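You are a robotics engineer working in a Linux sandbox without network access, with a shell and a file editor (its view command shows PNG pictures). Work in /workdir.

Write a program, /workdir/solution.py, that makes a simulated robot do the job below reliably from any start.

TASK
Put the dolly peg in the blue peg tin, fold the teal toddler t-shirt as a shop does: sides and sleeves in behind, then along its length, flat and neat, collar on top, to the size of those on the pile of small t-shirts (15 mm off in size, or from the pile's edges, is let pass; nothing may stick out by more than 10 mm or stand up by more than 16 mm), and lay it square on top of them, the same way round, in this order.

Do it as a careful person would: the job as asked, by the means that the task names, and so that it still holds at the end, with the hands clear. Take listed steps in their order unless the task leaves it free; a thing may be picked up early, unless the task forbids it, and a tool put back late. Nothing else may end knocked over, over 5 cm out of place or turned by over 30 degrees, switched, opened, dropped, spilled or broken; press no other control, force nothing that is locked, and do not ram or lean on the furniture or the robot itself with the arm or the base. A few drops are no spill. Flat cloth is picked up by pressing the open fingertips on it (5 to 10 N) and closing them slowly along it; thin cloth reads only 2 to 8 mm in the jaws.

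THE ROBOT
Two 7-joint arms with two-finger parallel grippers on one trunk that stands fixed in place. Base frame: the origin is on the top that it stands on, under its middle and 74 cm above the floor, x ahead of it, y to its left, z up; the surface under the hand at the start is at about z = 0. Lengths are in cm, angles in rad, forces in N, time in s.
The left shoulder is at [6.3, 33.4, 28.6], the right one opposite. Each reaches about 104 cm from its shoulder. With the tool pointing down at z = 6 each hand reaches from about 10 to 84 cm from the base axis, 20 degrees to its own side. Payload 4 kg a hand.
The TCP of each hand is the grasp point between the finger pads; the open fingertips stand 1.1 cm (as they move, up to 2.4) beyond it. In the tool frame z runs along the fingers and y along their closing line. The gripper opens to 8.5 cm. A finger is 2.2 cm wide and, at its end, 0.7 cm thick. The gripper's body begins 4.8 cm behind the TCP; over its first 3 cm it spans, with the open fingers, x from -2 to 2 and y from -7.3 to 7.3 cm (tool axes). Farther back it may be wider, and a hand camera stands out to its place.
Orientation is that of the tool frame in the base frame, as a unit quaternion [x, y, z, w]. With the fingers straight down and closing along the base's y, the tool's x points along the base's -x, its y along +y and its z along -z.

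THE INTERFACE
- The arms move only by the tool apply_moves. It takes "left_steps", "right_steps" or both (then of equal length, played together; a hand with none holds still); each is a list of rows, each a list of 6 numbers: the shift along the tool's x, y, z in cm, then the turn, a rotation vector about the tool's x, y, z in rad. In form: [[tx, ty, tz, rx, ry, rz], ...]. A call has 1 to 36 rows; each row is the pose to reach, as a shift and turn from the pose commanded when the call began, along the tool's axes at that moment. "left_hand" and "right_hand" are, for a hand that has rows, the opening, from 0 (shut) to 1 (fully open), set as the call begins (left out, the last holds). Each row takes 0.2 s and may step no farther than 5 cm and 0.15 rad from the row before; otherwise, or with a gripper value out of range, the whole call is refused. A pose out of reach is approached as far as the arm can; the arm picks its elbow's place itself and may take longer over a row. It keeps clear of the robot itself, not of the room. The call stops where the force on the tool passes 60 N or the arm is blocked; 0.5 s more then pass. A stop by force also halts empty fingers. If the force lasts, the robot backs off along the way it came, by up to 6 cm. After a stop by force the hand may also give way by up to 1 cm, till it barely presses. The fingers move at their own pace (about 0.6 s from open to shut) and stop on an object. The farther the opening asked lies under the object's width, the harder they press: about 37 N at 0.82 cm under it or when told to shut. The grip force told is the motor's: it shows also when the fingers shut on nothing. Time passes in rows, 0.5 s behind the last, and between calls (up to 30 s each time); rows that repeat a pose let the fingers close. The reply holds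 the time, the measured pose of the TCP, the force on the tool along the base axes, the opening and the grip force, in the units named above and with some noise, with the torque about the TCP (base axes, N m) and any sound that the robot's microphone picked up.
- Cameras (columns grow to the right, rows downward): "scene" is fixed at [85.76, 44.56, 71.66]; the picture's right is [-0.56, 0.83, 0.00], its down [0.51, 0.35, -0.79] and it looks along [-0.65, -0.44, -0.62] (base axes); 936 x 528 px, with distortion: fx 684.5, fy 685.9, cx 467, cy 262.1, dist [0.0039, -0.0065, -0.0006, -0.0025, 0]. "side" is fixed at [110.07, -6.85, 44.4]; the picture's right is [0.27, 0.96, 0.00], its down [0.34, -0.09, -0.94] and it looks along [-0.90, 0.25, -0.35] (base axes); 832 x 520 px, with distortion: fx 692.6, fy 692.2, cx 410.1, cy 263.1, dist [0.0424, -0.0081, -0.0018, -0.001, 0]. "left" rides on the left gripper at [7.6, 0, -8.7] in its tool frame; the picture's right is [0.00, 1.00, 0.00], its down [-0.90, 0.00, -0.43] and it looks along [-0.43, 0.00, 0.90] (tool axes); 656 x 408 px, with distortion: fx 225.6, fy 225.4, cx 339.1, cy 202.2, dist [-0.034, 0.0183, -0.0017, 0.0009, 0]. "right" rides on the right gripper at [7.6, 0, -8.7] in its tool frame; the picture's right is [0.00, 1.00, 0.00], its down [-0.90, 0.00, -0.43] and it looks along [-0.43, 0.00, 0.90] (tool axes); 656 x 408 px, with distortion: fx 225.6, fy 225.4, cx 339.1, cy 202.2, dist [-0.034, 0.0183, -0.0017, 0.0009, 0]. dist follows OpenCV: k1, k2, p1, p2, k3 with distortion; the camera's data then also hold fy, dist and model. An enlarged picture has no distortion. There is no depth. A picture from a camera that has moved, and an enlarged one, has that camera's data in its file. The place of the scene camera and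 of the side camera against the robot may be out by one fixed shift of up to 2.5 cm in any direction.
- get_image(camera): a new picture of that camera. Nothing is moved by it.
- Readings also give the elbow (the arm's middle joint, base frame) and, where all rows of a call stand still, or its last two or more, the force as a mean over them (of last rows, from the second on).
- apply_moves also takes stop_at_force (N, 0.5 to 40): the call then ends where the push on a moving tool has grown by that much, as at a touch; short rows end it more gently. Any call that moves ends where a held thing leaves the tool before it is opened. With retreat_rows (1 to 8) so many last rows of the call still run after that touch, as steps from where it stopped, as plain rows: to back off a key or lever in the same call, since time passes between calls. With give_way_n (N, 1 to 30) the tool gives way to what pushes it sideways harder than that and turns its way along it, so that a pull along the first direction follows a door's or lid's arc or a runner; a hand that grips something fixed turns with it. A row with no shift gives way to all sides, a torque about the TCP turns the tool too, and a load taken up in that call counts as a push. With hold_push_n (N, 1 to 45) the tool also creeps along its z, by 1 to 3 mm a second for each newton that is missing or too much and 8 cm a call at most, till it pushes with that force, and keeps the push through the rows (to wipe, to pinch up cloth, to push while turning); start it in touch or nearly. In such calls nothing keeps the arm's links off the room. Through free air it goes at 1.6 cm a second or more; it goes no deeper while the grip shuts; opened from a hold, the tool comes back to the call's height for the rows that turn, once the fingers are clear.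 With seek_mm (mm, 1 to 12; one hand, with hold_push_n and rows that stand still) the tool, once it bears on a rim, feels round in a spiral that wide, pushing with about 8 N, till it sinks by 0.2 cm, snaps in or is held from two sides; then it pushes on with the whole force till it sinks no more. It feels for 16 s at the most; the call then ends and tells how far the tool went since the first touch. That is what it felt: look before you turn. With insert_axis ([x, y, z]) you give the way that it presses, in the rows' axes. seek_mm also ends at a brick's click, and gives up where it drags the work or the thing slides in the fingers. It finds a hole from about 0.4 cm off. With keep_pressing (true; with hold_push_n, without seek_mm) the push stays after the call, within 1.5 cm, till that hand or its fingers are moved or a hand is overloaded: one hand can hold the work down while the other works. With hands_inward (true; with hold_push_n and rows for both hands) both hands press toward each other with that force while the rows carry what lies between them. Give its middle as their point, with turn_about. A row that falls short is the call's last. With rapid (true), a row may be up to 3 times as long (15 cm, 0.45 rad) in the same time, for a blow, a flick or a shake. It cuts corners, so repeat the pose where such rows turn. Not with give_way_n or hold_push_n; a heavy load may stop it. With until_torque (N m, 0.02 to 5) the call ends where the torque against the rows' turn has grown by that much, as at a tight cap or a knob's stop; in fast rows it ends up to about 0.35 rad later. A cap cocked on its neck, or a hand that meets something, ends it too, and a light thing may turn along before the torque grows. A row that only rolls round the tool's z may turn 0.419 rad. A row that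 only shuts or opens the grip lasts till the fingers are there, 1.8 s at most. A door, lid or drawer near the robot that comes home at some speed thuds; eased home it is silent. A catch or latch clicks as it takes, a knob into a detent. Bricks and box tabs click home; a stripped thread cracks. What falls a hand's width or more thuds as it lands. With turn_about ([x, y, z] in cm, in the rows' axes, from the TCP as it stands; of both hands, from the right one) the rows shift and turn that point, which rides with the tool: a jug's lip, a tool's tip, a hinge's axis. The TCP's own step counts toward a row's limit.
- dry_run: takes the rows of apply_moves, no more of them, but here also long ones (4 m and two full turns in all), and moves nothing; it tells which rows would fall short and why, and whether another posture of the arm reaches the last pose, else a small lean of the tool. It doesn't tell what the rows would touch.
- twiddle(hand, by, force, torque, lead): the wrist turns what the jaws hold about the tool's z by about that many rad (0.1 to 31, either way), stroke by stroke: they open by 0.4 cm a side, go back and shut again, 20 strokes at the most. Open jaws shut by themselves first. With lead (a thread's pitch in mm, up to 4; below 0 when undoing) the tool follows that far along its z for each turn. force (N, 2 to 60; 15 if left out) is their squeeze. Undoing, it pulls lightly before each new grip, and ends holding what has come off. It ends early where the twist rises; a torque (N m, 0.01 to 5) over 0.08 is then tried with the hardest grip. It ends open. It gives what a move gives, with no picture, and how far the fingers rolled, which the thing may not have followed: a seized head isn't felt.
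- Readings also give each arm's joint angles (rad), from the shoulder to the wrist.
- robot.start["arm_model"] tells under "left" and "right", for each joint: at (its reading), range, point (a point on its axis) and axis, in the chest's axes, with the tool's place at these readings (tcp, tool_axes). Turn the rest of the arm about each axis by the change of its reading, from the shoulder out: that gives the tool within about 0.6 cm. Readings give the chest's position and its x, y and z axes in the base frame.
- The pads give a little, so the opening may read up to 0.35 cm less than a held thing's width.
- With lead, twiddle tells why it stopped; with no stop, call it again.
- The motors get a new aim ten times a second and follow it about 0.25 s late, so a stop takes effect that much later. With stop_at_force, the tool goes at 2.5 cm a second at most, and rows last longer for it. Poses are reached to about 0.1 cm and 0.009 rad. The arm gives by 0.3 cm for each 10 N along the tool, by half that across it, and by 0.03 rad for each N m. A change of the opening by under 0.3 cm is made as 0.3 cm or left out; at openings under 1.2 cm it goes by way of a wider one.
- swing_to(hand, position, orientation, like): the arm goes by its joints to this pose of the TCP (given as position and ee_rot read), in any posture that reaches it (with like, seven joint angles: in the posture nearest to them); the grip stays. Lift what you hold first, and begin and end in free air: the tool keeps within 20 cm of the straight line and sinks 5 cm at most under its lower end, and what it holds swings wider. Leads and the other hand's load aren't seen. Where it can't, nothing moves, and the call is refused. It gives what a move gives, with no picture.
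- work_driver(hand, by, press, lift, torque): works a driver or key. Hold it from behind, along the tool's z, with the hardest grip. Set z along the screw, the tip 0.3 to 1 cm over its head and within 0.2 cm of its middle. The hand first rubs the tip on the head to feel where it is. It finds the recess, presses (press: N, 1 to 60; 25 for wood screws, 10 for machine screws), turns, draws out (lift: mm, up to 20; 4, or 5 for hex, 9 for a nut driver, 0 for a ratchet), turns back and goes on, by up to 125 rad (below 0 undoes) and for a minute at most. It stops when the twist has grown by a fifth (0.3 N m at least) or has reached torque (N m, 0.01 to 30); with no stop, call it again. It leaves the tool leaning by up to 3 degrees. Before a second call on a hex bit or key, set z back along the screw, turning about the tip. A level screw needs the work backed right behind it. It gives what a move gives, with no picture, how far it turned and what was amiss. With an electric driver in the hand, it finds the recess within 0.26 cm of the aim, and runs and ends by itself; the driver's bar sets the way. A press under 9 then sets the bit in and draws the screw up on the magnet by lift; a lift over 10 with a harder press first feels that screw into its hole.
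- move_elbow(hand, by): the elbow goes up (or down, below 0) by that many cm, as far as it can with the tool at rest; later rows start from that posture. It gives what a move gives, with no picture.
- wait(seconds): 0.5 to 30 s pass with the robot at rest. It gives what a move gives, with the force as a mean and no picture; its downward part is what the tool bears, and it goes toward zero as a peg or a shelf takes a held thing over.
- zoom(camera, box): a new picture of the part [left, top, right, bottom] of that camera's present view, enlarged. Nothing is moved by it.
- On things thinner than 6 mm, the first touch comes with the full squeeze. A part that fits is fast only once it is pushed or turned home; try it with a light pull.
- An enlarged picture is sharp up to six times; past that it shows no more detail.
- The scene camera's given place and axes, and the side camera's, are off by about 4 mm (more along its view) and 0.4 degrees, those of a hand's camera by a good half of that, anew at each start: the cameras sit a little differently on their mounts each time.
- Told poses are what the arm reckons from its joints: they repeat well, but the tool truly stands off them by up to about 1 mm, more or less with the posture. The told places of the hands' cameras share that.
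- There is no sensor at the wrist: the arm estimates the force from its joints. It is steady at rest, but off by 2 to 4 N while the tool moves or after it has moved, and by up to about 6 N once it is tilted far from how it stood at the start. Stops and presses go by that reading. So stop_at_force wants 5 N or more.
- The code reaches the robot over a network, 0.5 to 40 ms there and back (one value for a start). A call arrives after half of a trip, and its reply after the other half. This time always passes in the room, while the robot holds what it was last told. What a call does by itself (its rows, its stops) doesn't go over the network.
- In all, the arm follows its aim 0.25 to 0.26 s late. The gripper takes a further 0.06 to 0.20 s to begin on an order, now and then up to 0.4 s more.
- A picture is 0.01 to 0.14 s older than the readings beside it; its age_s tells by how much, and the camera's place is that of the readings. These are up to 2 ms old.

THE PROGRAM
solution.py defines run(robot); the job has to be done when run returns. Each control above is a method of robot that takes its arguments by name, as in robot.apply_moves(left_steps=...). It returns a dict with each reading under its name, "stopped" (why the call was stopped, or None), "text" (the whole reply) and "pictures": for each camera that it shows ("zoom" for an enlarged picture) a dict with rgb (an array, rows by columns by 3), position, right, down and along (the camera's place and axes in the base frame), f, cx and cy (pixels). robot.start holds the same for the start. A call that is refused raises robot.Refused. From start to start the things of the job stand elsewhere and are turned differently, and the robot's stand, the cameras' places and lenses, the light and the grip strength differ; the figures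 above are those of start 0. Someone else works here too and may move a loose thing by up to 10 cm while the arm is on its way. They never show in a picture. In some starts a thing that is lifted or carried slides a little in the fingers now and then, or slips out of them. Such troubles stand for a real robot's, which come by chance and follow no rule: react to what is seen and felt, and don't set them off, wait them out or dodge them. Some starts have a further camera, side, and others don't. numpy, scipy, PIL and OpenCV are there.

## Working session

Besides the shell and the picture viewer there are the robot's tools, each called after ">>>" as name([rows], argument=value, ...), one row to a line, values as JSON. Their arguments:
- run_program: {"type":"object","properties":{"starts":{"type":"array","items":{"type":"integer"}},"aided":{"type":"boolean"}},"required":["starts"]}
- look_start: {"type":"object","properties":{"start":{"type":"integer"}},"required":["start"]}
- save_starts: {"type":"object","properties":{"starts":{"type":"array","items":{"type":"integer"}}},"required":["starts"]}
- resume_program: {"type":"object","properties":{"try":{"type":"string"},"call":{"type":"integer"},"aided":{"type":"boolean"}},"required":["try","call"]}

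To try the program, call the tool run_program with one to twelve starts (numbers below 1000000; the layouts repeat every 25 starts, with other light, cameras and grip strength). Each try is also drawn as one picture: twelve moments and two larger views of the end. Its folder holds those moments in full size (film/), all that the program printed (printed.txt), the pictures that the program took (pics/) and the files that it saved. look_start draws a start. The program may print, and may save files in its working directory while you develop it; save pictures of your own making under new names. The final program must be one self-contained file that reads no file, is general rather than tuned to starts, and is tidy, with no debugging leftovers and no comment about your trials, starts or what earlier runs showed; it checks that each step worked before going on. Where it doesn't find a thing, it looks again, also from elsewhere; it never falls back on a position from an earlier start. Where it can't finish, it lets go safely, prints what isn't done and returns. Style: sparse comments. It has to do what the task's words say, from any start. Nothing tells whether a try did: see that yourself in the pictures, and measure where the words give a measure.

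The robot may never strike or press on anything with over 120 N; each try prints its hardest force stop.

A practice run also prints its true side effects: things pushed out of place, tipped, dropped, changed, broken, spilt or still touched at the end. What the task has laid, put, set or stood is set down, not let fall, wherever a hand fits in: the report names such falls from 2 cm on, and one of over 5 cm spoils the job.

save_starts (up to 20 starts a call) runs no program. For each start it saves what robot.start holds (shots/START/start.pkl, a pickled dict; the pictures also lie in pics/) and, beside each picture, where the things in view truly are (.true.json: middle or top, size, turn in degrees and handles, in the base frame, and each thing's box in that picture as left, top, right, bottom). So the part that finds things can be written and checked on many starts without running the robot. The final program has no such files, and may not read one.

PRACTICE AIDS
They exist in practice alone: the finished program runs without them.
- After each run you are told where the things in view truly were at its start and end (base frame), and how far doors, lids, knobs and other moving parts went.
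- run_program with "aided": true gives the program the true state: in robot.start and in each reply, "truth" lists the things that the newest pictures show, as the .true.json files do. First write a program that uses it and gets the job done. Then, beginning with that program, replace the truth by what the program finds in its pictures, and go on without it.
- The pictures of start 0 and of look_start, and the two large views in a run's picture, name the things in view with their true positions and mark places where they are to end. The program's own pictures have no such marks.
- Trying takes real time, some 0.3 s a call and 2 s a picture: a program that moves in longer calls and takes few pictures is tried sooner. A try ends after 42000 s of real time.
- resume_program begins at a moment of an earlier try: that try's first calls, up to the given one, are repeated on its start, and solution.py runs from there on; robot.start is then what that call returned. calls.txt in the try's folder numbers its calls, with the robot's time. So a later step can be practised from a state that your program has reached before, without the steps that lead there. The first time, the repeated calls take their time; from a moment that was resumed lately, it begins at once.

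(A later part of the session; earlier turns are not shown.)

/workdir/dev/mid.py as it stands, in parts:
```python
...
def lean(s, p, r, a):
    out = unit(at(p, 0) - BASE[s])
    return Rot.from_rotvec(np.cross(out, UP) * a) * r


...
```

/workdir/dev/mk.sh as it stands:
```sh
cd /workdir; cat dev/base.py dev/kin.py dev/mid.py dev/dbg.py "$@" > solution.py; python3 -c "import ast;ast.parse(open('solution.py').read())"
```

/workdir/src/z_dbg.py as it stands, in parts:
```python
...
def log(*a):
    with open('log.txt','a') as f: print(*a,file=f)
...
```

View /workdir/v/s.jpg

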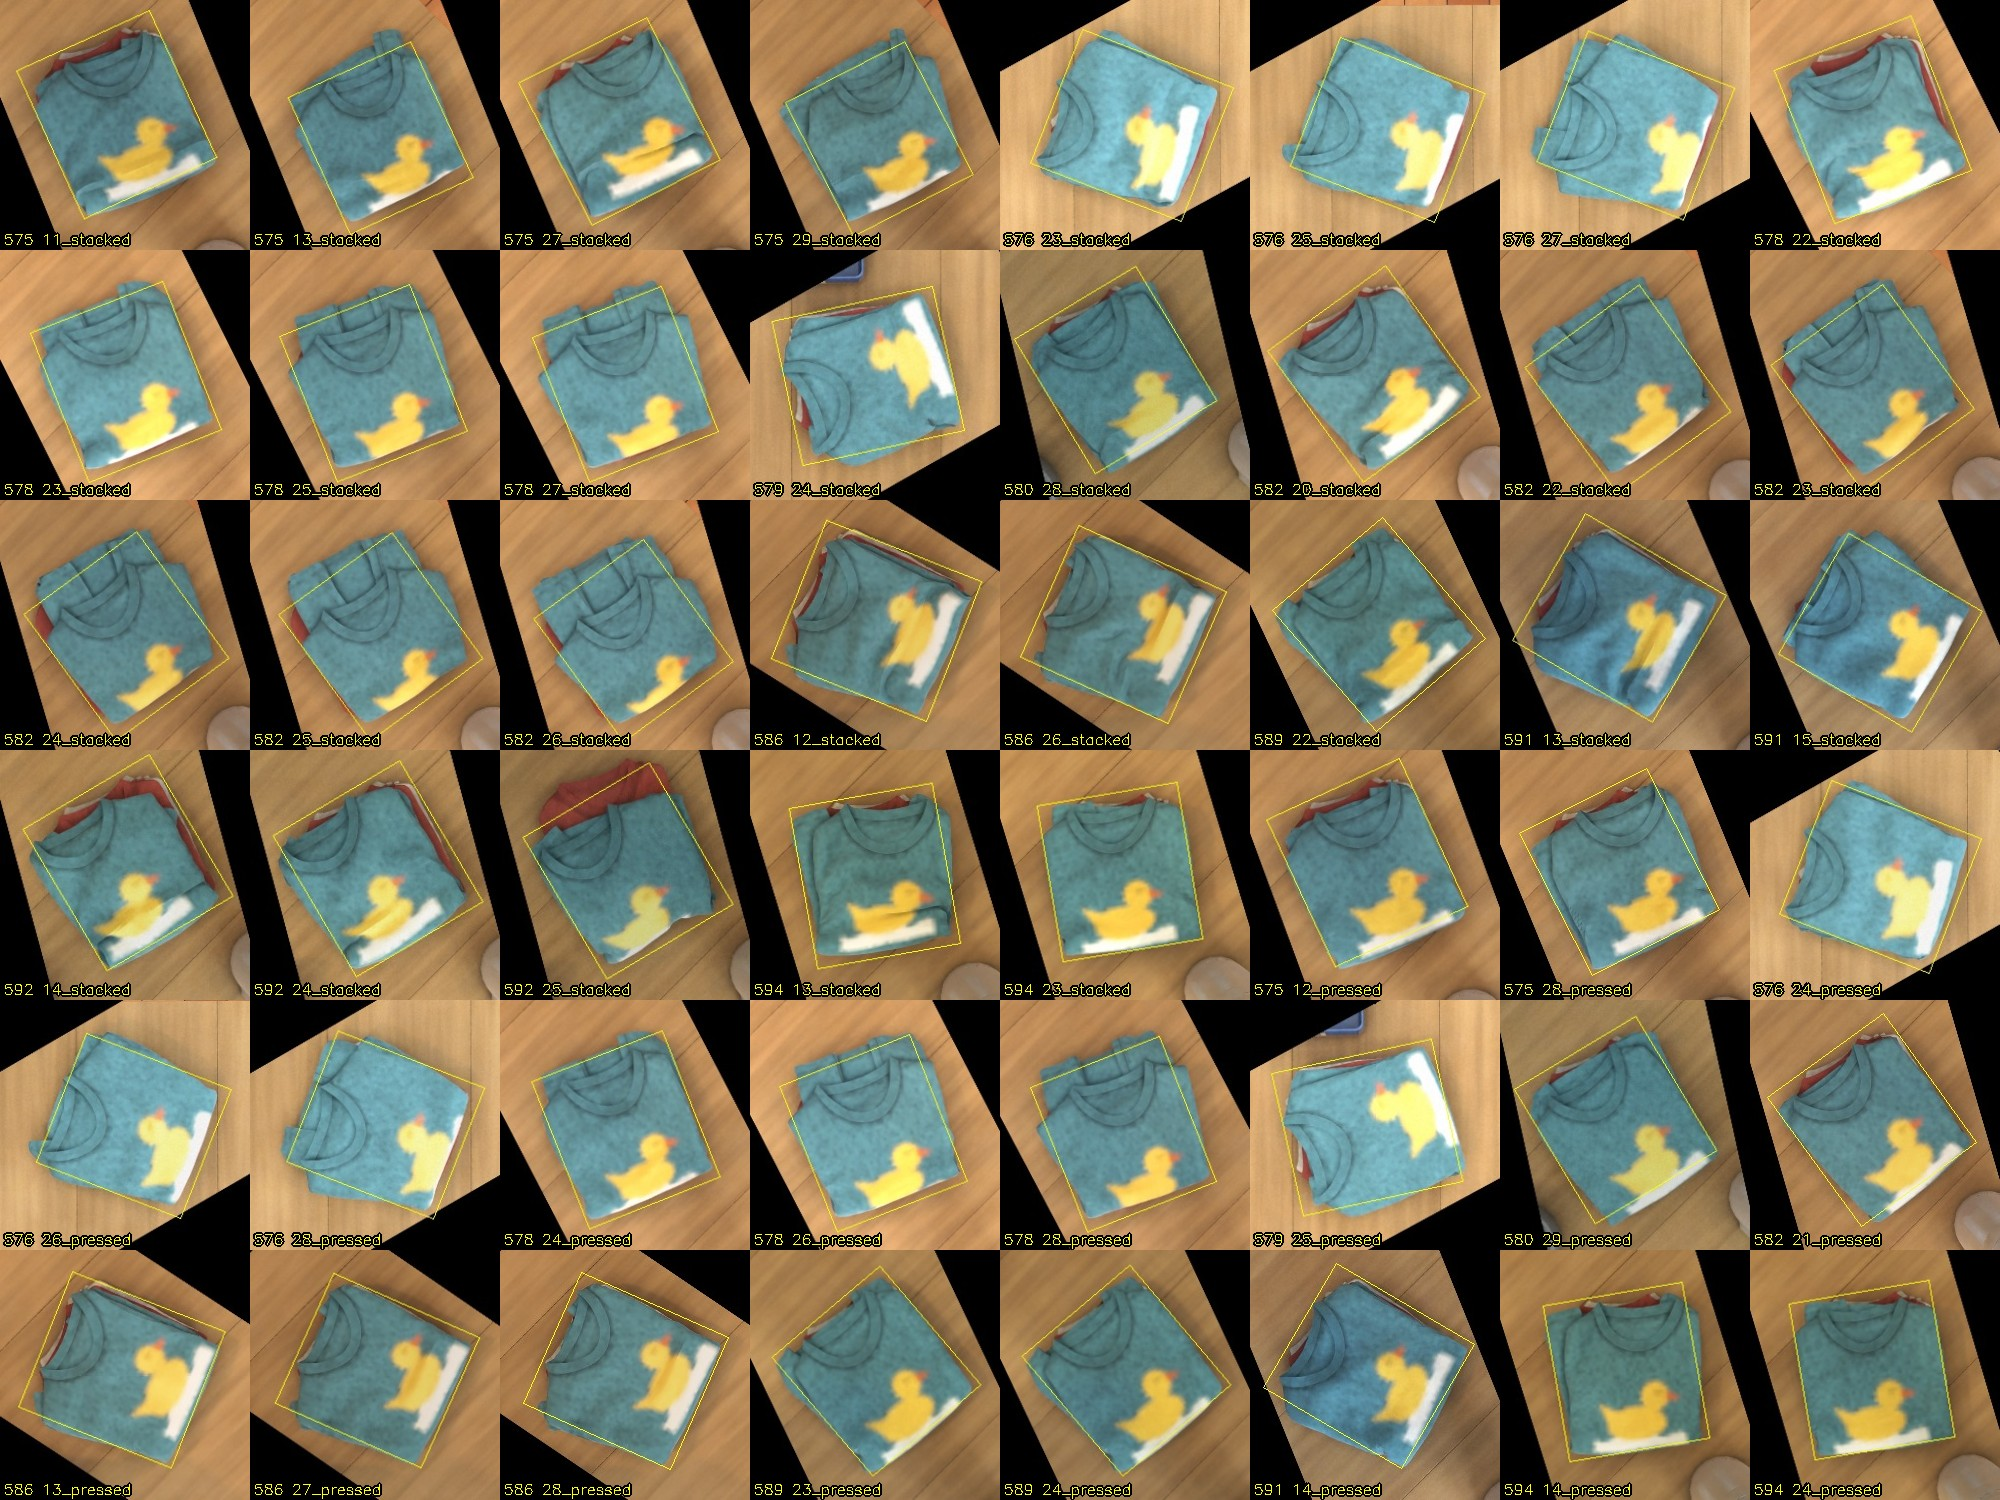

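```bash
cd /workdir; cat > dev/stk.py <<'E'
import sys,glob,re,ast,math,numpy as np
print('start  pile hd | turn | foot x,y  top x,y  rot | size  rag | packet | pinch lean(x,y) a,b | end lean a,b | yawdev | widths')
for run in sys.argv[1].split(','):
  for d in sorted(glob.glob(f'/workdir/runs/{run}_start*')):
    T=open(d+'/log.txt').read(); parts=re.split(r'\n(?=\[[^\n]*SEE )',T)
    for k,(a,b) in enumerate(zip(parts[1:],parts[2:]),1):
        if not re.search(r'SEE \d+ packet',a) or not re.search(r'SEE \d+ stacked',b): continue
        pl=re.findall(r'\npile \[(.*?)\] ([-\d.]+)',a)
        if not pl: continue
        hd=math.radians(float(pl[-1][1])); pc=np.array(eval(pl[-1][0]))
        m=re.search(r'block (\[.*?\]) ([-\d.]+) size (\[.*?\]) ragged ([\d.]+)',a); n=re.search(r'block (\[.*?\]) ([-\d.]+) size (\[.*?\]) ragged ([\d.]+)',b)
        c=np.array(eval(re.search(r'vs pile (\[\[.*\]\])',b).group(1))); ph=math.radians(float(m.group(2)))
        pp=re.findall(r'pinch True (\{.*?\})(.*)',a)[-1]; P=ast.literal_eval(pp[0]); Q=ast.literal_eval(re.findall(r'carry True (\{.*?\})',a)[-1])
        W=dict(zip(('left','right'),map(float,re.findall(r' w([\d.]+) ',pp[1]))))
        loc=lambda v,h:np.array([v[0]*math.sin(h)-v[1]*math.cos(h),v[0]*math.cos(h)+v[1]*math.sin(h)])
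        o=sorted(Q,key=lambda s:loc(np.array(Q[s][:2])-pc,hd)[0])
        f=lambda v:','.join(f'{x:5.2f}' for x in v)
        rot=(float(n.group(2))-math.degrees(hd)+180)%360-180
        nx=parts[k+2] if k+2<len(parts) else ''; pr=re.search(r'SEE \d+ pressed',nx) and re.search(r'size (\[.*?\]) ragged ([\d.]+)',nx)
        yd=[((Q[s][3]-hd)%math.pi-math.pi/2)-((P[s][3]-ph)%math.pi-math.pi/2) for s in o]
        print(run,d[-3:],f"{math.degrees(hd)%360:3.0f} {math.degrees(Q['left'][3]-P['left'][3]):4.0f} | {c[2:].mean(0)[0]:4.1f},{c[2:].mean(0)[1]:4.1f} {c[:2].mean(0)[0]:4.1f},{c[:2].mean(0)[1]:4.1f} {rot:4.1f} | {n.group(3)} {n.group(4)} | {m.group(3)} |",
          ' '.join(s[0]+f(loc(P[s][4:],ph)*(-1,1)) for s in o),'|',' '.join(f(loc(Q[s][4:],hd)) for s in o),'|',f(yd),'|',f([W[s] for s in o]),(pr.group(1)+pr.group(2)) if pr else '')
E
python3 dev/stk.py 029,030,035,037,038 | sed 's/, /,/g'
```

```text
start  pile hd | turn | foot x,y  top x,y  rot | size  rag | packet | pinch lean(x,y) a,b | end lean a,b | yawdev | widths
030 454 102  -89 |  0.1,0.2 -1.0,1.1  3.0 | [17.7,20.4] 0.3 | [17.4,19.6] | r 0.11,0.00 l-0.10,-0.00 |  0.14,-0.01 -0.10,0.00 |  0.01,0.01 |  0.72,0.76 
030 456  76  -40 | -0.1,1.4 -0.5,0.9  1.3 | [16.5,19.0] 0.5 | [17.2,19.0] | r 0.00,0.00 l-0.00,0.00 |  0.05,0.08  0.02,-0.06 | -0.01,-0.01 |  1.04,0.99 
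030 461  68 -179 | -0.2,1.6 -0.7,1.4  1.2 | [18.7,19.4] 0.6 | [17.7,19.4] | r 0.10,-0.00 l-0.11,-0.00 | -0.16,0.25  0.08,-0.63 |  0.04,-0.03 |  0.96,0.80 
030 470  92    2 |  0.0,0.6 -0.2,1.4  0.8 | [20.0,20.3] 1.0 | [19.6,19.2] | l 0.00,0.00 r-0.00,0.00 |  0.04,-0.02 -0.03,0.02 | -0.04,-0.04 |  0.86,0.94 
035 475  24   49 | -0.4,1.6 -0.1,0.5 -0.7 | [17.1,19.0] 0.5 | [17.6,19.8] | l 0.10,-0.00 r-0.11,0.00 |  0.09,-0.38 -0.12,-0.10 | -0.23,-0.03 |  0.93,0.75 [17.3,20.3]0.3
035 486  68  -56 | -0.5,0.4  0.0,-1.6 -1.7 | [18.7,18.3] 0.8 | [17.6,19.4] | r 0.04,-0.00 l-0.17,-0.00 | -0.03,0.33  0.26,-0.51 | -0.04,-0.01 |  0.92,0.95 
037 550  15   47 | -0.2,0.7 -1.6,-0.5  4.1 | [17.1,18.8] 1.3 | [17.6,19.9] | l 0.11,-0.01 r-0.13,0.00 |  0.11,-0.25 -0.16,-0.15 | -0.16,-0.02 |  0.88,0.88 
037 550  10   38 |  0.1,0.8 -1.1,-0.0  3.8 | [17.2,19.1] 0.9 | [17.9,19.7] | l 0.11,-0.00 r-0.13,0.00 |  0.11,-0.16 -0.15,-0.18 | -0.11,-0.02 |  0.88,0.72 [17.6,19.7]0.8
037 551  73   25 | -0.2,0.2 -0.1,-0.1 -0.4 | [17.7,19.6] 0.2 | [18.0,19.6] | l 0.12,0.00 r-0.12,-0.00 |  0.15,0.05 -0.11,-0.03 |  0.01,0.01 |  0.82,0.73 [17.8,20.2]0.2
037 553  22   45 | -0.3,0.1 -0.1,-0.9 -0.7 | [16.4,19.0] 1.0 | [16.9,20.5] | l 0.11,0.01 r-0.13,-0.00 |  0.11,-0.32 -0.11,-0.03 | -0.13,0.03 |  0.81,0.88 
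037 555  51  -61 | -0.0,-0.9 -1.1,-1.6  3.0 | [17.1,19.4] 0.9 | [17.1,19.6] | l-0.00,0.00 r-0.02,0.00 | -0.16,0.07 -0.05,-0.22 |  0.02,0.01 |  0.94,0.76 
037 557  44   65 |  0.1,0.2 -0.7,-0.5  2.3 | [17.4,19.3] 0.5 | [17.5,20.0] | l 0.13,-0.00 r-0.11,0.00 |  0.10,0.02 -0.14,-0.22 | -0.03,-0.02 |  0.80,0.76 
037 557  36  -69 |  0.1,0.2 -1.1,-0.5  3.6 | [17.8,19.4] 0.9 | [17.4,21.1] | l 0.02,0.00 r-0.02,-0.00 |  0.02,0.02 -0.02,-0.32 | -0.00,-0.00 |  0.91,0.80 [17.9,19.5]0.8
037 560  61   83 |  0.2,0.2 -0.6,-0.2  2.4 | [18.4,19.7] 0.2 | [17.8,19.8] | l 0.13,-0.00 r-0.11,0.00 |  0.12,0.01 -0.13,-0.09 | -0.03,-0.03 |  0.84,0.84 [18.5,19.9]0.3
037 561  67 -151 | -0.2,0.1 -0.7,-0.9  1.5 | [21.0,19.3] 0.8 | [18.3,19.7] | r 0.10,0.00 l-0.13,-0.00 | -0.11,0.26  0.15,-0.64 | -0.10,-0.15 |  0.81,0.68 
037 564  40   63 | -0.1,0.3 -1.4,-0.8  3.9 | [16.8,18.9] 0.4 | [17.8,19.8] | l 0.08,-0.00 r-0.16,0.04 |  0.15,0.02 -0.10,-0.03 | -0.04,-0.22 |  0.92,0.76 
037 566  74  107 | -0.3,0.6 -0.5,0.2  0.3 | [17.3,19.7] 0.4 | [17.6,20.6] | l 0.09,-0.00 r-0.15,0.01 |  0.15,-0.02 -0.11,-0.00 |  0.00,-0.06 |  0.80,0.64 [17.4,20.0]0.4
037 567  31   57 |  0.4,0.6 -0.3,-0.7  2.1 | [16.9,18.5] 0.4 | [17.2,20.0] | l 0.10,-0.00 r-0.15,0.02 |  0.12,0.03 -0.07,-0.28 | -0.01,-0.07 |  0.84,0.80 
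037 569   7   28 |  0.4,-0.9 -0.6,-2.0  3.0 | [16.9,18.9] 1.6 | [17.1,20.2] | l 0.11,-0.00 r-0.13,0.00 |  0.13,-0.21 -0.08,-0.46 | -0.15,-0.04 |  0.81,0.81 
037 570  92 -124 | -0.4,0.5  0.5,-0.1 -2.6 | [18.0,19.5] 0.9 | [17.1,20.3] | r 0.17,0.00 l-0.06,-0.00 |  0.18,-0.03 -0.08,-0.03 | -0.02,-0.02 |  0.80,0.65 [18.1,19.4]0.9
038 575  25   36 | -0.1,-0.6 -0.1,-1.9 -0.2 | [17.5,18.6] 0.5 | [17.4,20.3] | l 0.11,0.00 r-0.13,0.01 |  0.09,-0.40 -0.14,-0.11 | -0.24,-0.03 |  0.89,0.96 [17.8,18.7]0.2
038 575  27   35 | -0.1,0.2  0.5,-1.1 -1.6 | [18.0,18.5] 0.3 | [17.9,19.9] | l 0.13,0.00 r-0.11,0.00 |  0.14,0.01 -0.12,-0.08 |  0.01,0.01 |  0.85,0.85 [18.4,19.0]0.6
038 576  69   41 | -0.2,1.5  0.1,0.6 -0.7 | [17.8,19.1] 1.1 | [17.1,18.7] | l 0.10,0.01 r-0.53,-0.01 |  0.07,-0.26 -0.08,0.26 |  0.05,0.05 |  0.72,0.68 [17.8,19.8]1.0
038 578  22   37 |  0.0,0.2 -1.7,-1.1  5.2 | [16.5,18.9] 1.0 | [17.0,20.3] | l 0.11,0.01 r-0.13,0.00 |  0.11,-0.31 -0.12,-0.04 | -0.15,0.00 |  1.16,0.82 
038 579 102  -24 | -1.6,1.0 -0.4,0.2 -3.6 | [17.0,19.3] 1.2 | [16.9,19.6] | r 0.00,0.00 l-0.01,0.00 |  0.05,-0.09 -0.02,-0.02 | -0.06,-0.01 |  0.84,0.75 [17.2,19.8]1.5
038 580  31   58 |  0.8,-0.6 -0.2,-1.2  2.5 | [17.4,19.2] 1.0 | [17.3,21.0] | l 0.11,-0.00 r-0.13,0.00 |  0.09,-0.67 -0.10,-0.32 | -0.32,-0.01 |  0.81,0.76 [17.7,19.6]1.3
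038 582  36   46 |  0.5,0.6 -0.4,-1.2  2.8 | [16.4,18.2] 0.6 | [16.5,20.9] | l 0.11,0.00 r-0.13,-0.00 | -0.00,-0.70 -0.15,-0.24 | -0.38,0.01 |  0.88,0.75 [16.7,19.0]0.5
038 586  68 -116 | -0.3,0.6 -1.1,-0.9  2.3 | [16.9,18.6] 0.6 | [16.5,19.6] | r-0.00,-0.00 l-0.01,-0.00 | -0.21,0.17  0.27,-0.48 |  0.03,0.01 |  0.81,0.70 [17.0,18.8]0.7
038 586  66 -116 | -0.3,0.8 -0.7,-0.5  1.2 | [17.7,18.8] 0.7 | [17.0,19.8] | r-0.01,-0.00 l-0.01,-0.00 | -0.19,0.13  0.30,-0.52 |  0.02,-0.01 |  0.78,0.78 [17.7,19.0]0.9
038 589  40   42 | -0.5,1.1 -0.3,-0.1 -0.5 | [17.7,18.8] 0.8 | [17.9,21.0] | l-0.02,0.04 r-0.23,-0.00 |  0.16,-0.00 -0.11,-0.01 | -0.00,0.01 |  1.12,0.84 [18.1,19.4]0.6
038 591  60   81 | -0.2,0.1 -1.8,-0.7  4.7 | [17.6,19.4] 1.0 | [17.5,19.7] | l 0.10,0.00 r-0.15,0.02 |  0.15,0.01 -0.12,-0.02 | -0.01,-0.09 |  0.81,0.89 [17.6,19.9]1.1
038 592  31   69 | -1.1,-0.5 -1.7,-1.9  2.0 | [16.6,18.6] 1.4 | [17.2,20.0] | l 0.11,-0.00 r-0.13,-0.00 |  0.06,-0.62 -0.14,-0.30 | -0.33,-0.03 |  1.07,0.84 
038 592  31   68 | -0.8,0.1 -1.9,-0.9  3.7 | [16.8,19.0] 0.7 | [16.8,21.0] | l 0.11,0.00 r-0.13,-0.00 |  0.06,-0.62 -0.14,-0.30 | -0.32,-0.02 |  0.84,0.81 
038 594  10  -46 |  0.0,1.1  1.1,-0.8 -3.3 | [17.6,18.1] 1.2 | [18.0,20.4] | l-0.16,-0.01 r-0.34,0.00 |  0.12,0.05 -0.00,-0.36 | -0.05,-0.05 |  0.83,0.80 [17.6,18.9]1.2
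038 594  10  -97 |  0.0,0.5  0.1,-0.3 -0.4 | [17.8,19.1] 0.3 | [18.2,19.5] | l 0.11,-0.00 r-0.13,-0.00 |  0.05,0.35 -0.02,-0.37 |  0.15,-0.01 |  0.88,0.80 [17.9,19.5]0.3
```

```bash
cd /workdir && ls src dev && wc -l src/*.py && cat src/mk.sh && cat src/h_run.py
```

```text
dev:
base.py
cal.py
crop.py
dbg.py
e1.py
e2.py
e3.py
e4.py
e5.py
fin.py
flop.py
geo.py
kin.py
ks.py
lay.py
ld.py
m2.py
maps.py
mid.py
mk.sh
mock.py
mockall.sh
mont.py
mv.py
pick.py
pilemv.py
rel.py
rooms.pkl
rooms.py
seq.sh
sheet.py
sheet2.py
sp.py
stat.py
stereo.py
stk.py
sub.py
sv.py
t1.py
t2.py
tinchk.py
tinstat.py
tops.py
tuck.py

src:
a_core.py
b_see.py
c_shirt.py
d_plan.py
e10.py
e8.py
e9.py
e_work.py
f_peg.py
g_fold.py
h_run.py
mk.sh
v1.txt
v2.txt
v3.txt
x1.txt
x2.txt
x3.txt
x4.txt
z_dbg.py
  265 src/a_core.py
  269 src/b_see.py
  153 src/c_shirt.py
  233 src/d_plan.py
   50 src/e10.py
   27 src/e8.py
   86 src/e9.py
  177 src/e_work.py
  191 src/f_peg.py
  343 src/g_fold.py
   20 src/h_run.py
   28 src/z_dbg.py
 1842 total
cd /workdir/src; cat [a-y]_*.py z_dbg.py "$@" > ../solution.py; python3 -c "import ast;ast.parse(open('../solution.py').read())"


def run(robot):
    worker, tin = Worker(robot), None
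    undone = ["the peg is not in the tin", "the t-shirt is not neatly folded on the pile"]
    try:
        shots = worker.survey()
        peg = PegWork(worker)
        peg.run(shots)
        del undone[0]
        tin = TinWork(peg)
        ShirtWork(worker, tin, shots).run()
        print("The peg is in the tin and the t-shirt lies folded on the pile.")
    except (Trouble, robot.Refused) as trouble:
        worker.give_up()
        if tin:
            with contextlib.suppress(Trouble, robot.Refused):
                tin.put_back()
            undone += ["the tin is not back in its place"] * tin.aside
        print(f"Not finished ({trouble}): {'; '.join(undone)}.")
```

```bash
cd /workdir && cat src/g_fold.py
```

```text
Move = namedtuple("Move", "poses hands cost stage frame")
CORNERS, OUTS = np.array([HEM, CUFF]), np.array([HEM_OUT, CUFF_OUT])
SIDE_RIMS, SIDE_IN = np.array([(14.45, -16.7), (21.45, 8.5)]), unit(left_of(CUFF - HEM))
SIDE_WAY = -along(heading(SIDE_IN) + 0.13)
KITE = np.array([(2, 1), (9, -22), (9, -36), (3, -46), (-3, -46), (-9, -36), (-9, -22), (-2, 1)])
BOTH, LENGTH = np.array([-1, 1]), np.ptp(PATTERN[:, 1])
ON_PILE = ("stacked", "pressed")
TIP_INSET, EDGE_INSET, GRIP_X = 1.4, 0.6, 6.8
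PACKET_INSET, PACKET_JAWS = 1.8, 5.0
# How far the cloth comes to lie beyond the fingers, and how much the packet grows on its way.
FIRST_LEAD, SIDE_LEAD, HEM_LEAD, PACKET_LEAD, GROWTH = 2.5, 2.0, 2.0, 4.3, np.array([0.75, 1.7])
TOLERANCE, THICKNESS = 1.5, 3.1


def hold_tips(tips):
    return Hold(np.array([tip.point - TIP_INSET * tip.out for tip in tips]), np.array([heading(tip.out) for tip in tips]))


def hold_rim(points, inward, inset=EDGE_INSET):
    """The hold with the jaws across the cloth's rim."""
    return Hold(points + inset * inward, heading(left_of(inward)))


def hold_corners(cloth, tips):
    """The hold at the ends of the rim that runs between two corners."""
    a, b = (tip.point for tip in tips)
    inward = unit(left_of(b - a))
    inward *= np.sign(dot(inward, cloth.middle - a))
    return hold_rim(np.array([cloth.rim(p + 1.8 * unit(q - p), inward) for p, q in ((a, b), (b, a))]), inward)


def hold_side(frames, side):
    return hold_rim(frames.place(SIDE_RIMS * (side, 1)), frames.way([SIDE_IN * (side, 1)]))


def side_crease(side, offset):
    return Crease(math.pi * (side < 0), offset)


def both_ways(frames, half, y):
    """The ends of a level hold in the frames, in either order."""
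    return np.array([frames.place([(-k * half, y), (k * half, y)]) for k in BOTH])


class ShirtWork:
    """Spreads, folds and stacks the shirt, with a look at it before each move."""

    def __init__(self, worker, tin, shots):
        self.worker, self.room, self.planner, self.tin = worker, worker.room, worker.planner, tin
        self.catalogue = Catalogue()
        seen = [mask for mask in (find_shirt(worker.view(shot, TABLE, 1.0)) for shot in shots) if mask is not None]
        self.place = TABLE.middle(max(seen, key=np.sum)) if seen else STATIONS[2]
        self.pile = worker.locate("pile", find_pile)[0]
        self.size = self.pile.size + (0.7, 1.1)
        self.width, self.length = self.size - GROWTH
        self.stage, self.angle, self.folded_at = "heap", 0.0, []

    def run(self):
        """Starts afresh from whatever turns out badly, and grows less strict as the rounds go by."""
        checked = False
        for slack in np.interp(np.arange(110), (0, 30, 80, 100), (1.25, TOLERANCE - 0.05, TOLERANCE, 3)):
            cloth = self.see()
            block = cloth.block(self.angle)
            log('        slack', fm(slack, 2), 'flaws', fm([self.flaw(block, z) for z in (self.size, self.size - GROWTH, (self.width, LENGTH))]), 'offset', fm(self.offset(cloth, block)))  # DEV
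            miss = max(self.flaw(block, self.size), self.offset(cloth, block))
            if self.stage == "pressed" and miss < slack + 0.1 * checked:
                if self.tin.aside:
                    self.tin.put_back()
                    checked = True
                elif miss > TOLERANCE:
                    break
                else:
                    return
            elif self.stage == "stacked" and miss < slack + 0.8:
                self.stage = "pressed" if self.press_flat(cloth) < THICKNESS + slack - 1.25 else "heap"
            elif self.stage in ("packet", *ON_PILE) and self.flaw(block, self.size - 0.4) < slack + 0.3:
                self.stack(cloth, block)
            elif self.stage in ("strip", "packet") and self.flaw(block, (self.width + 0.2, LENGTH + 0.5)) < slack + 0.3:
                self.fold_length(cloth, block)
            elif not self.tin.set_aside():
                self.open_or_fold(cloth)
        raise Trouble("the t-shirt would not lie neatly enough")

    def see(self):
        places = [self.place] + list(STATIONS)
        for tries in range(7):
            if not places:
                break
            over = places.pop(0)
            shot = self.worker.look(over)
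            self.room.follow(self.worker.view(shot, TABLE, 3.2))
            z = Room.LOW + 1.0 if self.stage in ON_PILE else {"heap": 1.0, "packet": 1.2}.get(self.stage, 0.5)
            mask = find_shirt(self.worker.view(shot, TABLE, z))
            if mask is None:
                continue
            centre, radius = cv2.minEnclosingCircle(TABLE.outline(mask).astype(np.float32))
            self.place = np.array(centre)
            if norm(self.place - over) + radius > 29 and tries < 4:
                places.insert(0, self.place)
                continue
            view = self.worker.closeup(shot, self.place, radius + 3, z, self.stage not in ("strip", "packet", *ON_PILE))
            if (mask := find_shirt(view)) is not None:
                return Cloth(view, mask)
        raise Trouble("the t-shirt is not found")

    def flaw(self, block, size):
        """How far the block is from being a clean rectangle of that size."""
        return max(np.abs(block.size - size).max(), 1.4 * block.ragged)

    def offset(self, cloth, block):
        """How far the block is from the pile's edges, going by where the pile was and by what shows of it."""
        corners = self.pile.frame.local(block.frame.place(rectangle(block.size)))
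        shows = cloth.field[cloth.red & (TABLE.sample(self.room.inside, cloth.places, 0) > 1)]
        return max(np.abs(corners - rectangle(self.size)).max(), -shows.min(initial=0) - 1.5)

    def strain(self, keys):
        return self.planner.strain(self.room.stood_on(keys))

    def outlook(self, keys):
        """The cost of a later move."""
        return self.strain(keys) + self.room.footing(keys[1][..., :2])

    def moves(self, stage, keys, frames, middle, costs=0.0):
        """The safe moves through the keys; frames and middle tell where each would leave the shirt."""
        places, angles = frames.place([middle]).reshape(-1, 2), np.ravel(frames.angle)
        return [Move(r.poses, r.hands, r.cost, stage, Frame(places[r.index % len(angles)], angles[r.index % len(angles)]))
                for r in self.planner.routes(self.room.stood_on(leaving(keys)), costs)]

    def lays(self, stage, hold, outlines, keys, later, middle):
        """The moves that lay the shirt where there is room for it; keys and later costs are functions of its frames."""
        if self.strain(pinching(hold)) > 30:
            log('        out of reach', stage, fm(hold.points), fm(self.strain(pinching(hold))))  # DEV
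            return []
        frames, costs = self.planner.placements(outlines, lambda f: np.atleast_2d(self.strain(keys(f))).min(0) + later(f))
        self.parts = frames, costs, np.atleast_2d(self.strain(keys(frames))).min(0), later(frames)  # DEV
        return self.moves(stage, keys(frames), frames, middle, costs)

    def make(self, moves, opening=JAWS):
        """Makes the cheapest move that the arms can follow; False if there is none."""
        move, done = self.worker.handle(sorted(moves, key=lambda move: move.cost), opening)
        if done:
            self.stage, (self.place, self.angle) = move.stage, move.frame
            self.folded_at += [move.frame] * (move.stage == "side")
        return move is not None

    def open_or_fold(self, cloth):
        lie = cloth.lie(self.catalogue)
        if lie.misfit < 1.2 and cloth.area > 620:
            if self.stage in ("side", "strip") and self.is_half_folded(cloth, lie) and self.make(self.fold_side(cloth, lie)):
                return
            if self.spread(cloth, lie):
                return
        tips = cloth.tips()
        if self.stage == "kite" and tips:
            ends = [max(tips, key=lambda tip: tip.merit + 0.4 * end * dot(tip.point, along(self.angle))) for end in BOTH]
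            span = norm(ends[0].point - ends[1].point)
            if span > 39.5 and self.make(self.hang(hold_tips(ends), span - 2 * TIP_INSET + 0.5, "hung")):
                return
            tips = ends[:1] + tips
        else:
            trail = -along(self.angle) * (0.08 if self.stage in ("hung", "cuffs") else 0)
            tips.sort(key=lambda tip: self.planner.chance.normal(0, 0.25) - tip.merit - dot(tip.point, trail))
        if not any(self.make(self.take_tip(hold_tips([tip]))) for tip in tips):
            raise Trouble("no corner of the t-shirt is in reach")

    def take_tip(self, hold):
        """Hangs the shirt from one corner and lays it out, so that its tail is the corner farthest from that."""
        return self.lays("kite", hold, [(KITE, 1), (rectangle((6, DRAG)) - (0, 46 + DRAG / 2), 0.3)],
                         lambda f: laying(hold, f.centre, along(f.angle), 46),
                         lambda f: self.outlook(pinching(Hold(f.place([(0, 0), (0, -42)]), f.angle))), (0, -21))

    def hang(self, hold, span, stage):
        """Hangs the shirt from two far corners and lays it out, which leaves one crease between them."""
        def later(frames):
            if stage == "cuffs":
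                return self.outlook(pinching(hold_rim(frames.place([(-12.7, -28), (12.7, -28)]), along(frames.angle))))
            cuffs = [Hold(frames.place([(k * half, 0), (-k * 12, -25)]), frames.angle + [math.pi / 2, -k * 0.6]) for k in BOTH]
            return np.mean([self.outlook(pinching(both)) for both in cuffs], 0)

        half = span / 2
        outline = np.array([(half + 1, 1), (half, -6), (15, -12), (14, -28), (-14, -28), (-15, -12), (-half, -6), (-half - 1, 1)])
        return self.lays(stage, hold, [(outline, 1), (rectangle((26, DRAG)) - (0, 28 + DRAG / 2), 0.2)],
                         lambda f: laying(hold, both_ways(f, half, 0), along(f.angle), 29), later, (0, -10))

    def side_tips(self, cloth, lie, side):
        places = lie.place(CORNERS * (side, 1))
        outs = unit(places - lie.place((CORNERS - 2 * OUTS) * (side, 1)))
        return [cloth.tip(out, place, 4) for out, place in zip(outs, places)]

    def span(self, lie, hold):
        """How far apart the hands may go without straining any layer that they hold."""
        a, b = (lie.under(point) for point in hold.points)
        return norm(a[:, None] - b).min()

    def spread(self, cloth, lie):
        """Hangs the shirt from two free corners that have its crease fall open."""
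        tips = {side: self.side_tips(cloth, lie, side) for side in BOTH}
        miss = {side: norm([tip.point for tip in tips[side]] - lie.place(CORNERS * (side, 1))) for side in BOTH}
        cover = {side: np.array([lie.covered(p) for p in CORNERS * (side, 1)]) for side in BOTH}
        creased, fall = lie.crease is not NO_CREASE, along(lie.crease.angle)
        log('        corners miss', fm(list(miss.values())), 'cover', fm(list(cover.values())), 'creased', creased)  # DEV
        free = [side for side in BOTH if cover[side][0] < -1 and miss[side][0] < 5.5]
        holds = {side: hold_corners(cloth, tips[side]) for side in free
                 if cover[side][1] < 1 and (not creased or dot(fall, SIDE_IN * (side, 1)) > 0.6)}
        leads = {side: -side if cloth.print_area > 12 else side for side in BOTH}
        clean = [side for side in holds if miss[side].max() < 2 and self.span(lie, holds[side]) > 23.5]
        if self.make([move for side in clean for move in self.first_fold(holds[side], leads[side])]):
            return True
        for side in sorted(holds, key=lambda side: miss[side].max()):
            if self.make(self.take_side(holds[side], self.span(lie, holds[side]), leads[side])):
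                return True
        if len(free) == 2 and (not creased or fall[1] > -0.3):
            hem = hold_corners(cloth, [tips[side][0] for side in BOTH])
            if self.make(self.take_hem(hem, self.span(lie, hem))):
                return True
        cuffs = hold_tips([tips[side][1] for side in BOTH])
        return (max(cover[side][1] for side in BOTH) < 2 and self.stage != "cuffs"
                and self.make(self.hang(cuffs, self.span(lie, cuffs), "cuffs")))

    def open_lays(self, hold, way, keys):
        def later(frames):
            sides = np.sort([self.outlook(pinching(hold_side(frames, side))) for side in BOTH], 0)
            crossing = np.maximum(0, -np.sin(frames.angle[:, 0]) * math.sin(self.best_heading) - 0.1)
            return sides[0] + 0.2 * np.minimum(sides[1], 25) + 60 * crossing

        outlines = [(np.clip(PATTERN, (-HEM[0], -99), (HEM[0], 99)), 0.7), (PATTERN, 0.3), (PATTERN - DRAG * np.array(way), 0)]
        return self.lays("open", hold, outlines, keys, later, (0, 0))

    def take_hem(self, hold, span):
        """Hangs the shirt from its hem and lays it out."""
        return self.open_lays(hold, (0, -1), lambda f: laying(hold, both_ways(f, span / 2, HEM[1] + 1.5), -along(f.angle), 39, LAY_PITCH))

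    def take_side(self, hold, span, lead):
        """Hangs the shirt from a hem corner and a cuff, and lays it face down with that side on the lead."""
        held = (SIDE_RIMS[0] + EDGE_INSET * SIDE_IN + np.outer((0, span), unit(CUFF - HEM))) * (lead, 1)
        return self.open_lays(hold, (lead, 0), lambda f: laying(hold, f.place(held), f.way([SIDE_WAY * (lead, 1)]), 41, LAY_PITCH))

    def first_fold(self, hold, lead):
        """Lays the shirt face down by one side, and folds that side in without letting go."""
        def keys(frames):
            laid = laying(hold, frames.place(held), frames.way([SIDE_WAY * (lead, 1)]), 41)
            return folding(laid, frames.place(side_crease(lead, self.width / 2 + FIRST_LEAD / 2).mirrored(held)), 1.4)

        held, (outlines, later) = (SIDE_RIMS + EDGE_INSET * SIDE_IN) * (lead, 1), self.folding_needs(lead)
        return self.lays("side", hold, outlines, keys, later, (-4 * lead, 0))

    def folding_needs(self, lead):
        """The outlines that need room for folding, and the cost of the later moves; it is higher where folding has gone wrong."""
        def later(frames):
            hem, waist = (frames.place([(-GRIP_X, y), (GRIP_X, y)]) for y in (HEM[1], 0))
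            near = [(norm(frames.centre - old.centre) / 10) ** 2 + (wrap(frames.angle - old.angle) / 0.4) ** 2 for old in self.folded_at]
            return (self.outlook(self.side_fold(hold_side(frames, -lead), frames, side_crease(-lead, half)))
                    + self.outlook(self.length_fold(hem, frames, PATTERN[:, 1].max(), 0))
                    + self.outlook(self.onto_pile(waist, frames, True)) + sum(3 * np.exp(-gap[:, 0]) for gap in near))

        half = self.width / 2
        return [(np.clip(PATTERN, (-half, -99), (half, 99)), 6), (np.minimum(PATTERN, (-half, 99)) * (lead, 1), 0.7),
                (np.maximum(PATTERN, (half, -99)) * (lead, 1), 0.3), (PATTERN - (DRAG * lead, 0), 0.03)], later

    def best_heading(self):
        """How the shirt is best headed for folding."""
        frames, costs = min((self.planner.placements(*self.folding_needs(lead)) for lead in BOTH), key=lambda found: found[1][0])
        log('        berth', fm(frames.centre[0, 0]), fm(np.degrees(frames.angle[0, 0]) % 360), fm(costs[0]))  # DEV
        return frames.angle[0, 0]

    def is_half_folded(self, cloth, lie):
        return (lie.misfit < 0.5 and cloth.print_area < 8 and abs(math.sin(lie.crease.angle)) < 0.08
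                and abs(lie.crease.offset - self.width / 2) < 1.5)

    def side_fold(self, hold, frame, crease):
        ends = crease._replace(offset=crease.offset + SIDE_LEAD / 2).mirrored(frame.local(hold.points))
        return folding(pinching(hold), frame.place(ends), 1.4)

    def fold_side(self, cloth, lie):
        hold = hold_corners(cloth, self.side_tips(cloth, lie, -int(np.sign(math.cos(lie.crease.angle)))))
        crease = Crease(lie.crease.angle + math.pi, self.width - lie.crease.offset)
        return self.moves("strip", self.side_fold(hold, lie.frame, crease), lie.frame, (0, 0))

    def length_fold(self, rims, frame, top, pull):
        hold, back = hold_rim(rims, along(frame.angle)), -pull * along(frame.angle)
        ends = Crease(math.pi / 2, top - self.length - HEM_LEAD / 2).mirrored(frame.local(hold.points))
        return folding(pinching(hold) + [pose(hold.points + back, 1.0, hold.yaws)] * (pull > 0), frame.place(ends) + back, 2.0)

    def foot(self, cloth, block):
        """Two points on the rim at the block's foot."""
        places = block.frame.place([(side * GRIP_X, -block.size[1] / 2) for side in BOTH])
        return np.array([cloth.rim(place, along(block.frame.angle)) for place in places])

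    def fold_length(self, cloth, block):
        """Folds the hem up to the shoulders, after pulling the strip back if the hands need the room."""
        for pull in (0, 4, 8):
            keys = self.length_fold(self.foot(cloth, block), block.frame, block.size[1] / 2, pull)
            if self.make(self.moves("packet", keys, block.frame, (0, self.length / 2 - pull))):
                return
        self.stage = "heap"

    def carrying(self, hold, frames, turn_over, floor):
        ends = frames.place([(side * GRIP_X, PACKET_LEAD - self.size[1] / 2) for side in (-BOTH if turn_over else BOTH)])
        return stacking(hold, ends, -along(frames.angle), 19, floor)

    def onto_pile(self, rims, frame, turn_over):
        return self.carrying(hold_rim(rims, along(frame.angle), PACKET_INSET), self.pile.frame, turn_over, Room.LOW)

    def stack(self, cloth, block):
        """Takes the packet by its fold, so that both halves are held, and lays it collar up on the pile."""
        stage, self.stage = self.stage, "heap"
        with contextlib.suppress(Trouble):
            if stage == "packet":
                self.pile = self.worker.locate("pile", find_pile)[0]
            rims, turn_over = self.foot(cloth, block), cloth.print_area < 20
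            moves = self.moves("stacked", self.onto_pile(rims, block.frame, turn_over), self.pile.frame, (0, 0))
            self.stage = stage
            if not (self.make(moves, PACKET_JAWS) or turn_over and self.make(self.turn_packet(rims, block.frame), PACKET_JAWS)):
                self.stage = "heap"

    def turn_packet(self, rims, frame):
        """Lays the packet collar up at a place from which the hands can get it onto the pile."""
        hold, outline, foot = hold_rim(rims, along(frame.angle), PACKET_INSET), rectangle(self.size), np.c_[BOTH * GRIP_X, [-self.size[1] / 2] * 2]
        return self.lays("packet", hold, [(outline, 6), (outline + (0, DRAG), 1)], lambda f: self.carrying(hold, f, True, 0.2),
                         lambda f: self.outlook(self.onto_pile(f.place(foot), f, False)), (0, 0))

    def press_flat(self, cloth):
        """Pats the packet wherever it stands up, and gives its thickness."""
        frame, bounds = self.pile.frame, self.pile.size / 2 - (1.5, 3.5)
        for rounds_left in range(3, -1, -1):
            grid, heights = self.worker.heights(frame.centre, 14, Room.LOW + np.arange(-1.5, 7, 0.1))
            places = frame.local(grid.all_places())
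            over = np.where(cloth.depth(grid.all_places()) > 0.5, np.nan_to_num(heights) - Room.LOW + 0.2, 0)
            over = ndimage.grey_opening(over, footprint=grid.disc(0.4))
            log('        thickness', fm(over.max()), 'median', fm(np.median(over[over > 0])))  # DEV
            keep(f'relief{rounds_left}', (grid.corner, heights, over))  # DEV
            if over.max() < THICKNESS - 0.5 or not rounds_left:
                break
            spots = []
            while over.max() > THICKNESS - 1 and len(spots) < 8:
                spot = places[np.unravel_index(over.argmax(), over.shape)]
                over[(np.abs(places - spot) < (2.0, 3.5)).all(-1)] = 0
                spots.append(np.clip(spot, -bounds, bounds))
            self.worker.pat(frame.place(sorted(spots, key=heading)), along(frame.angle), Room.LOW - 0.2)
        return over.max()
```

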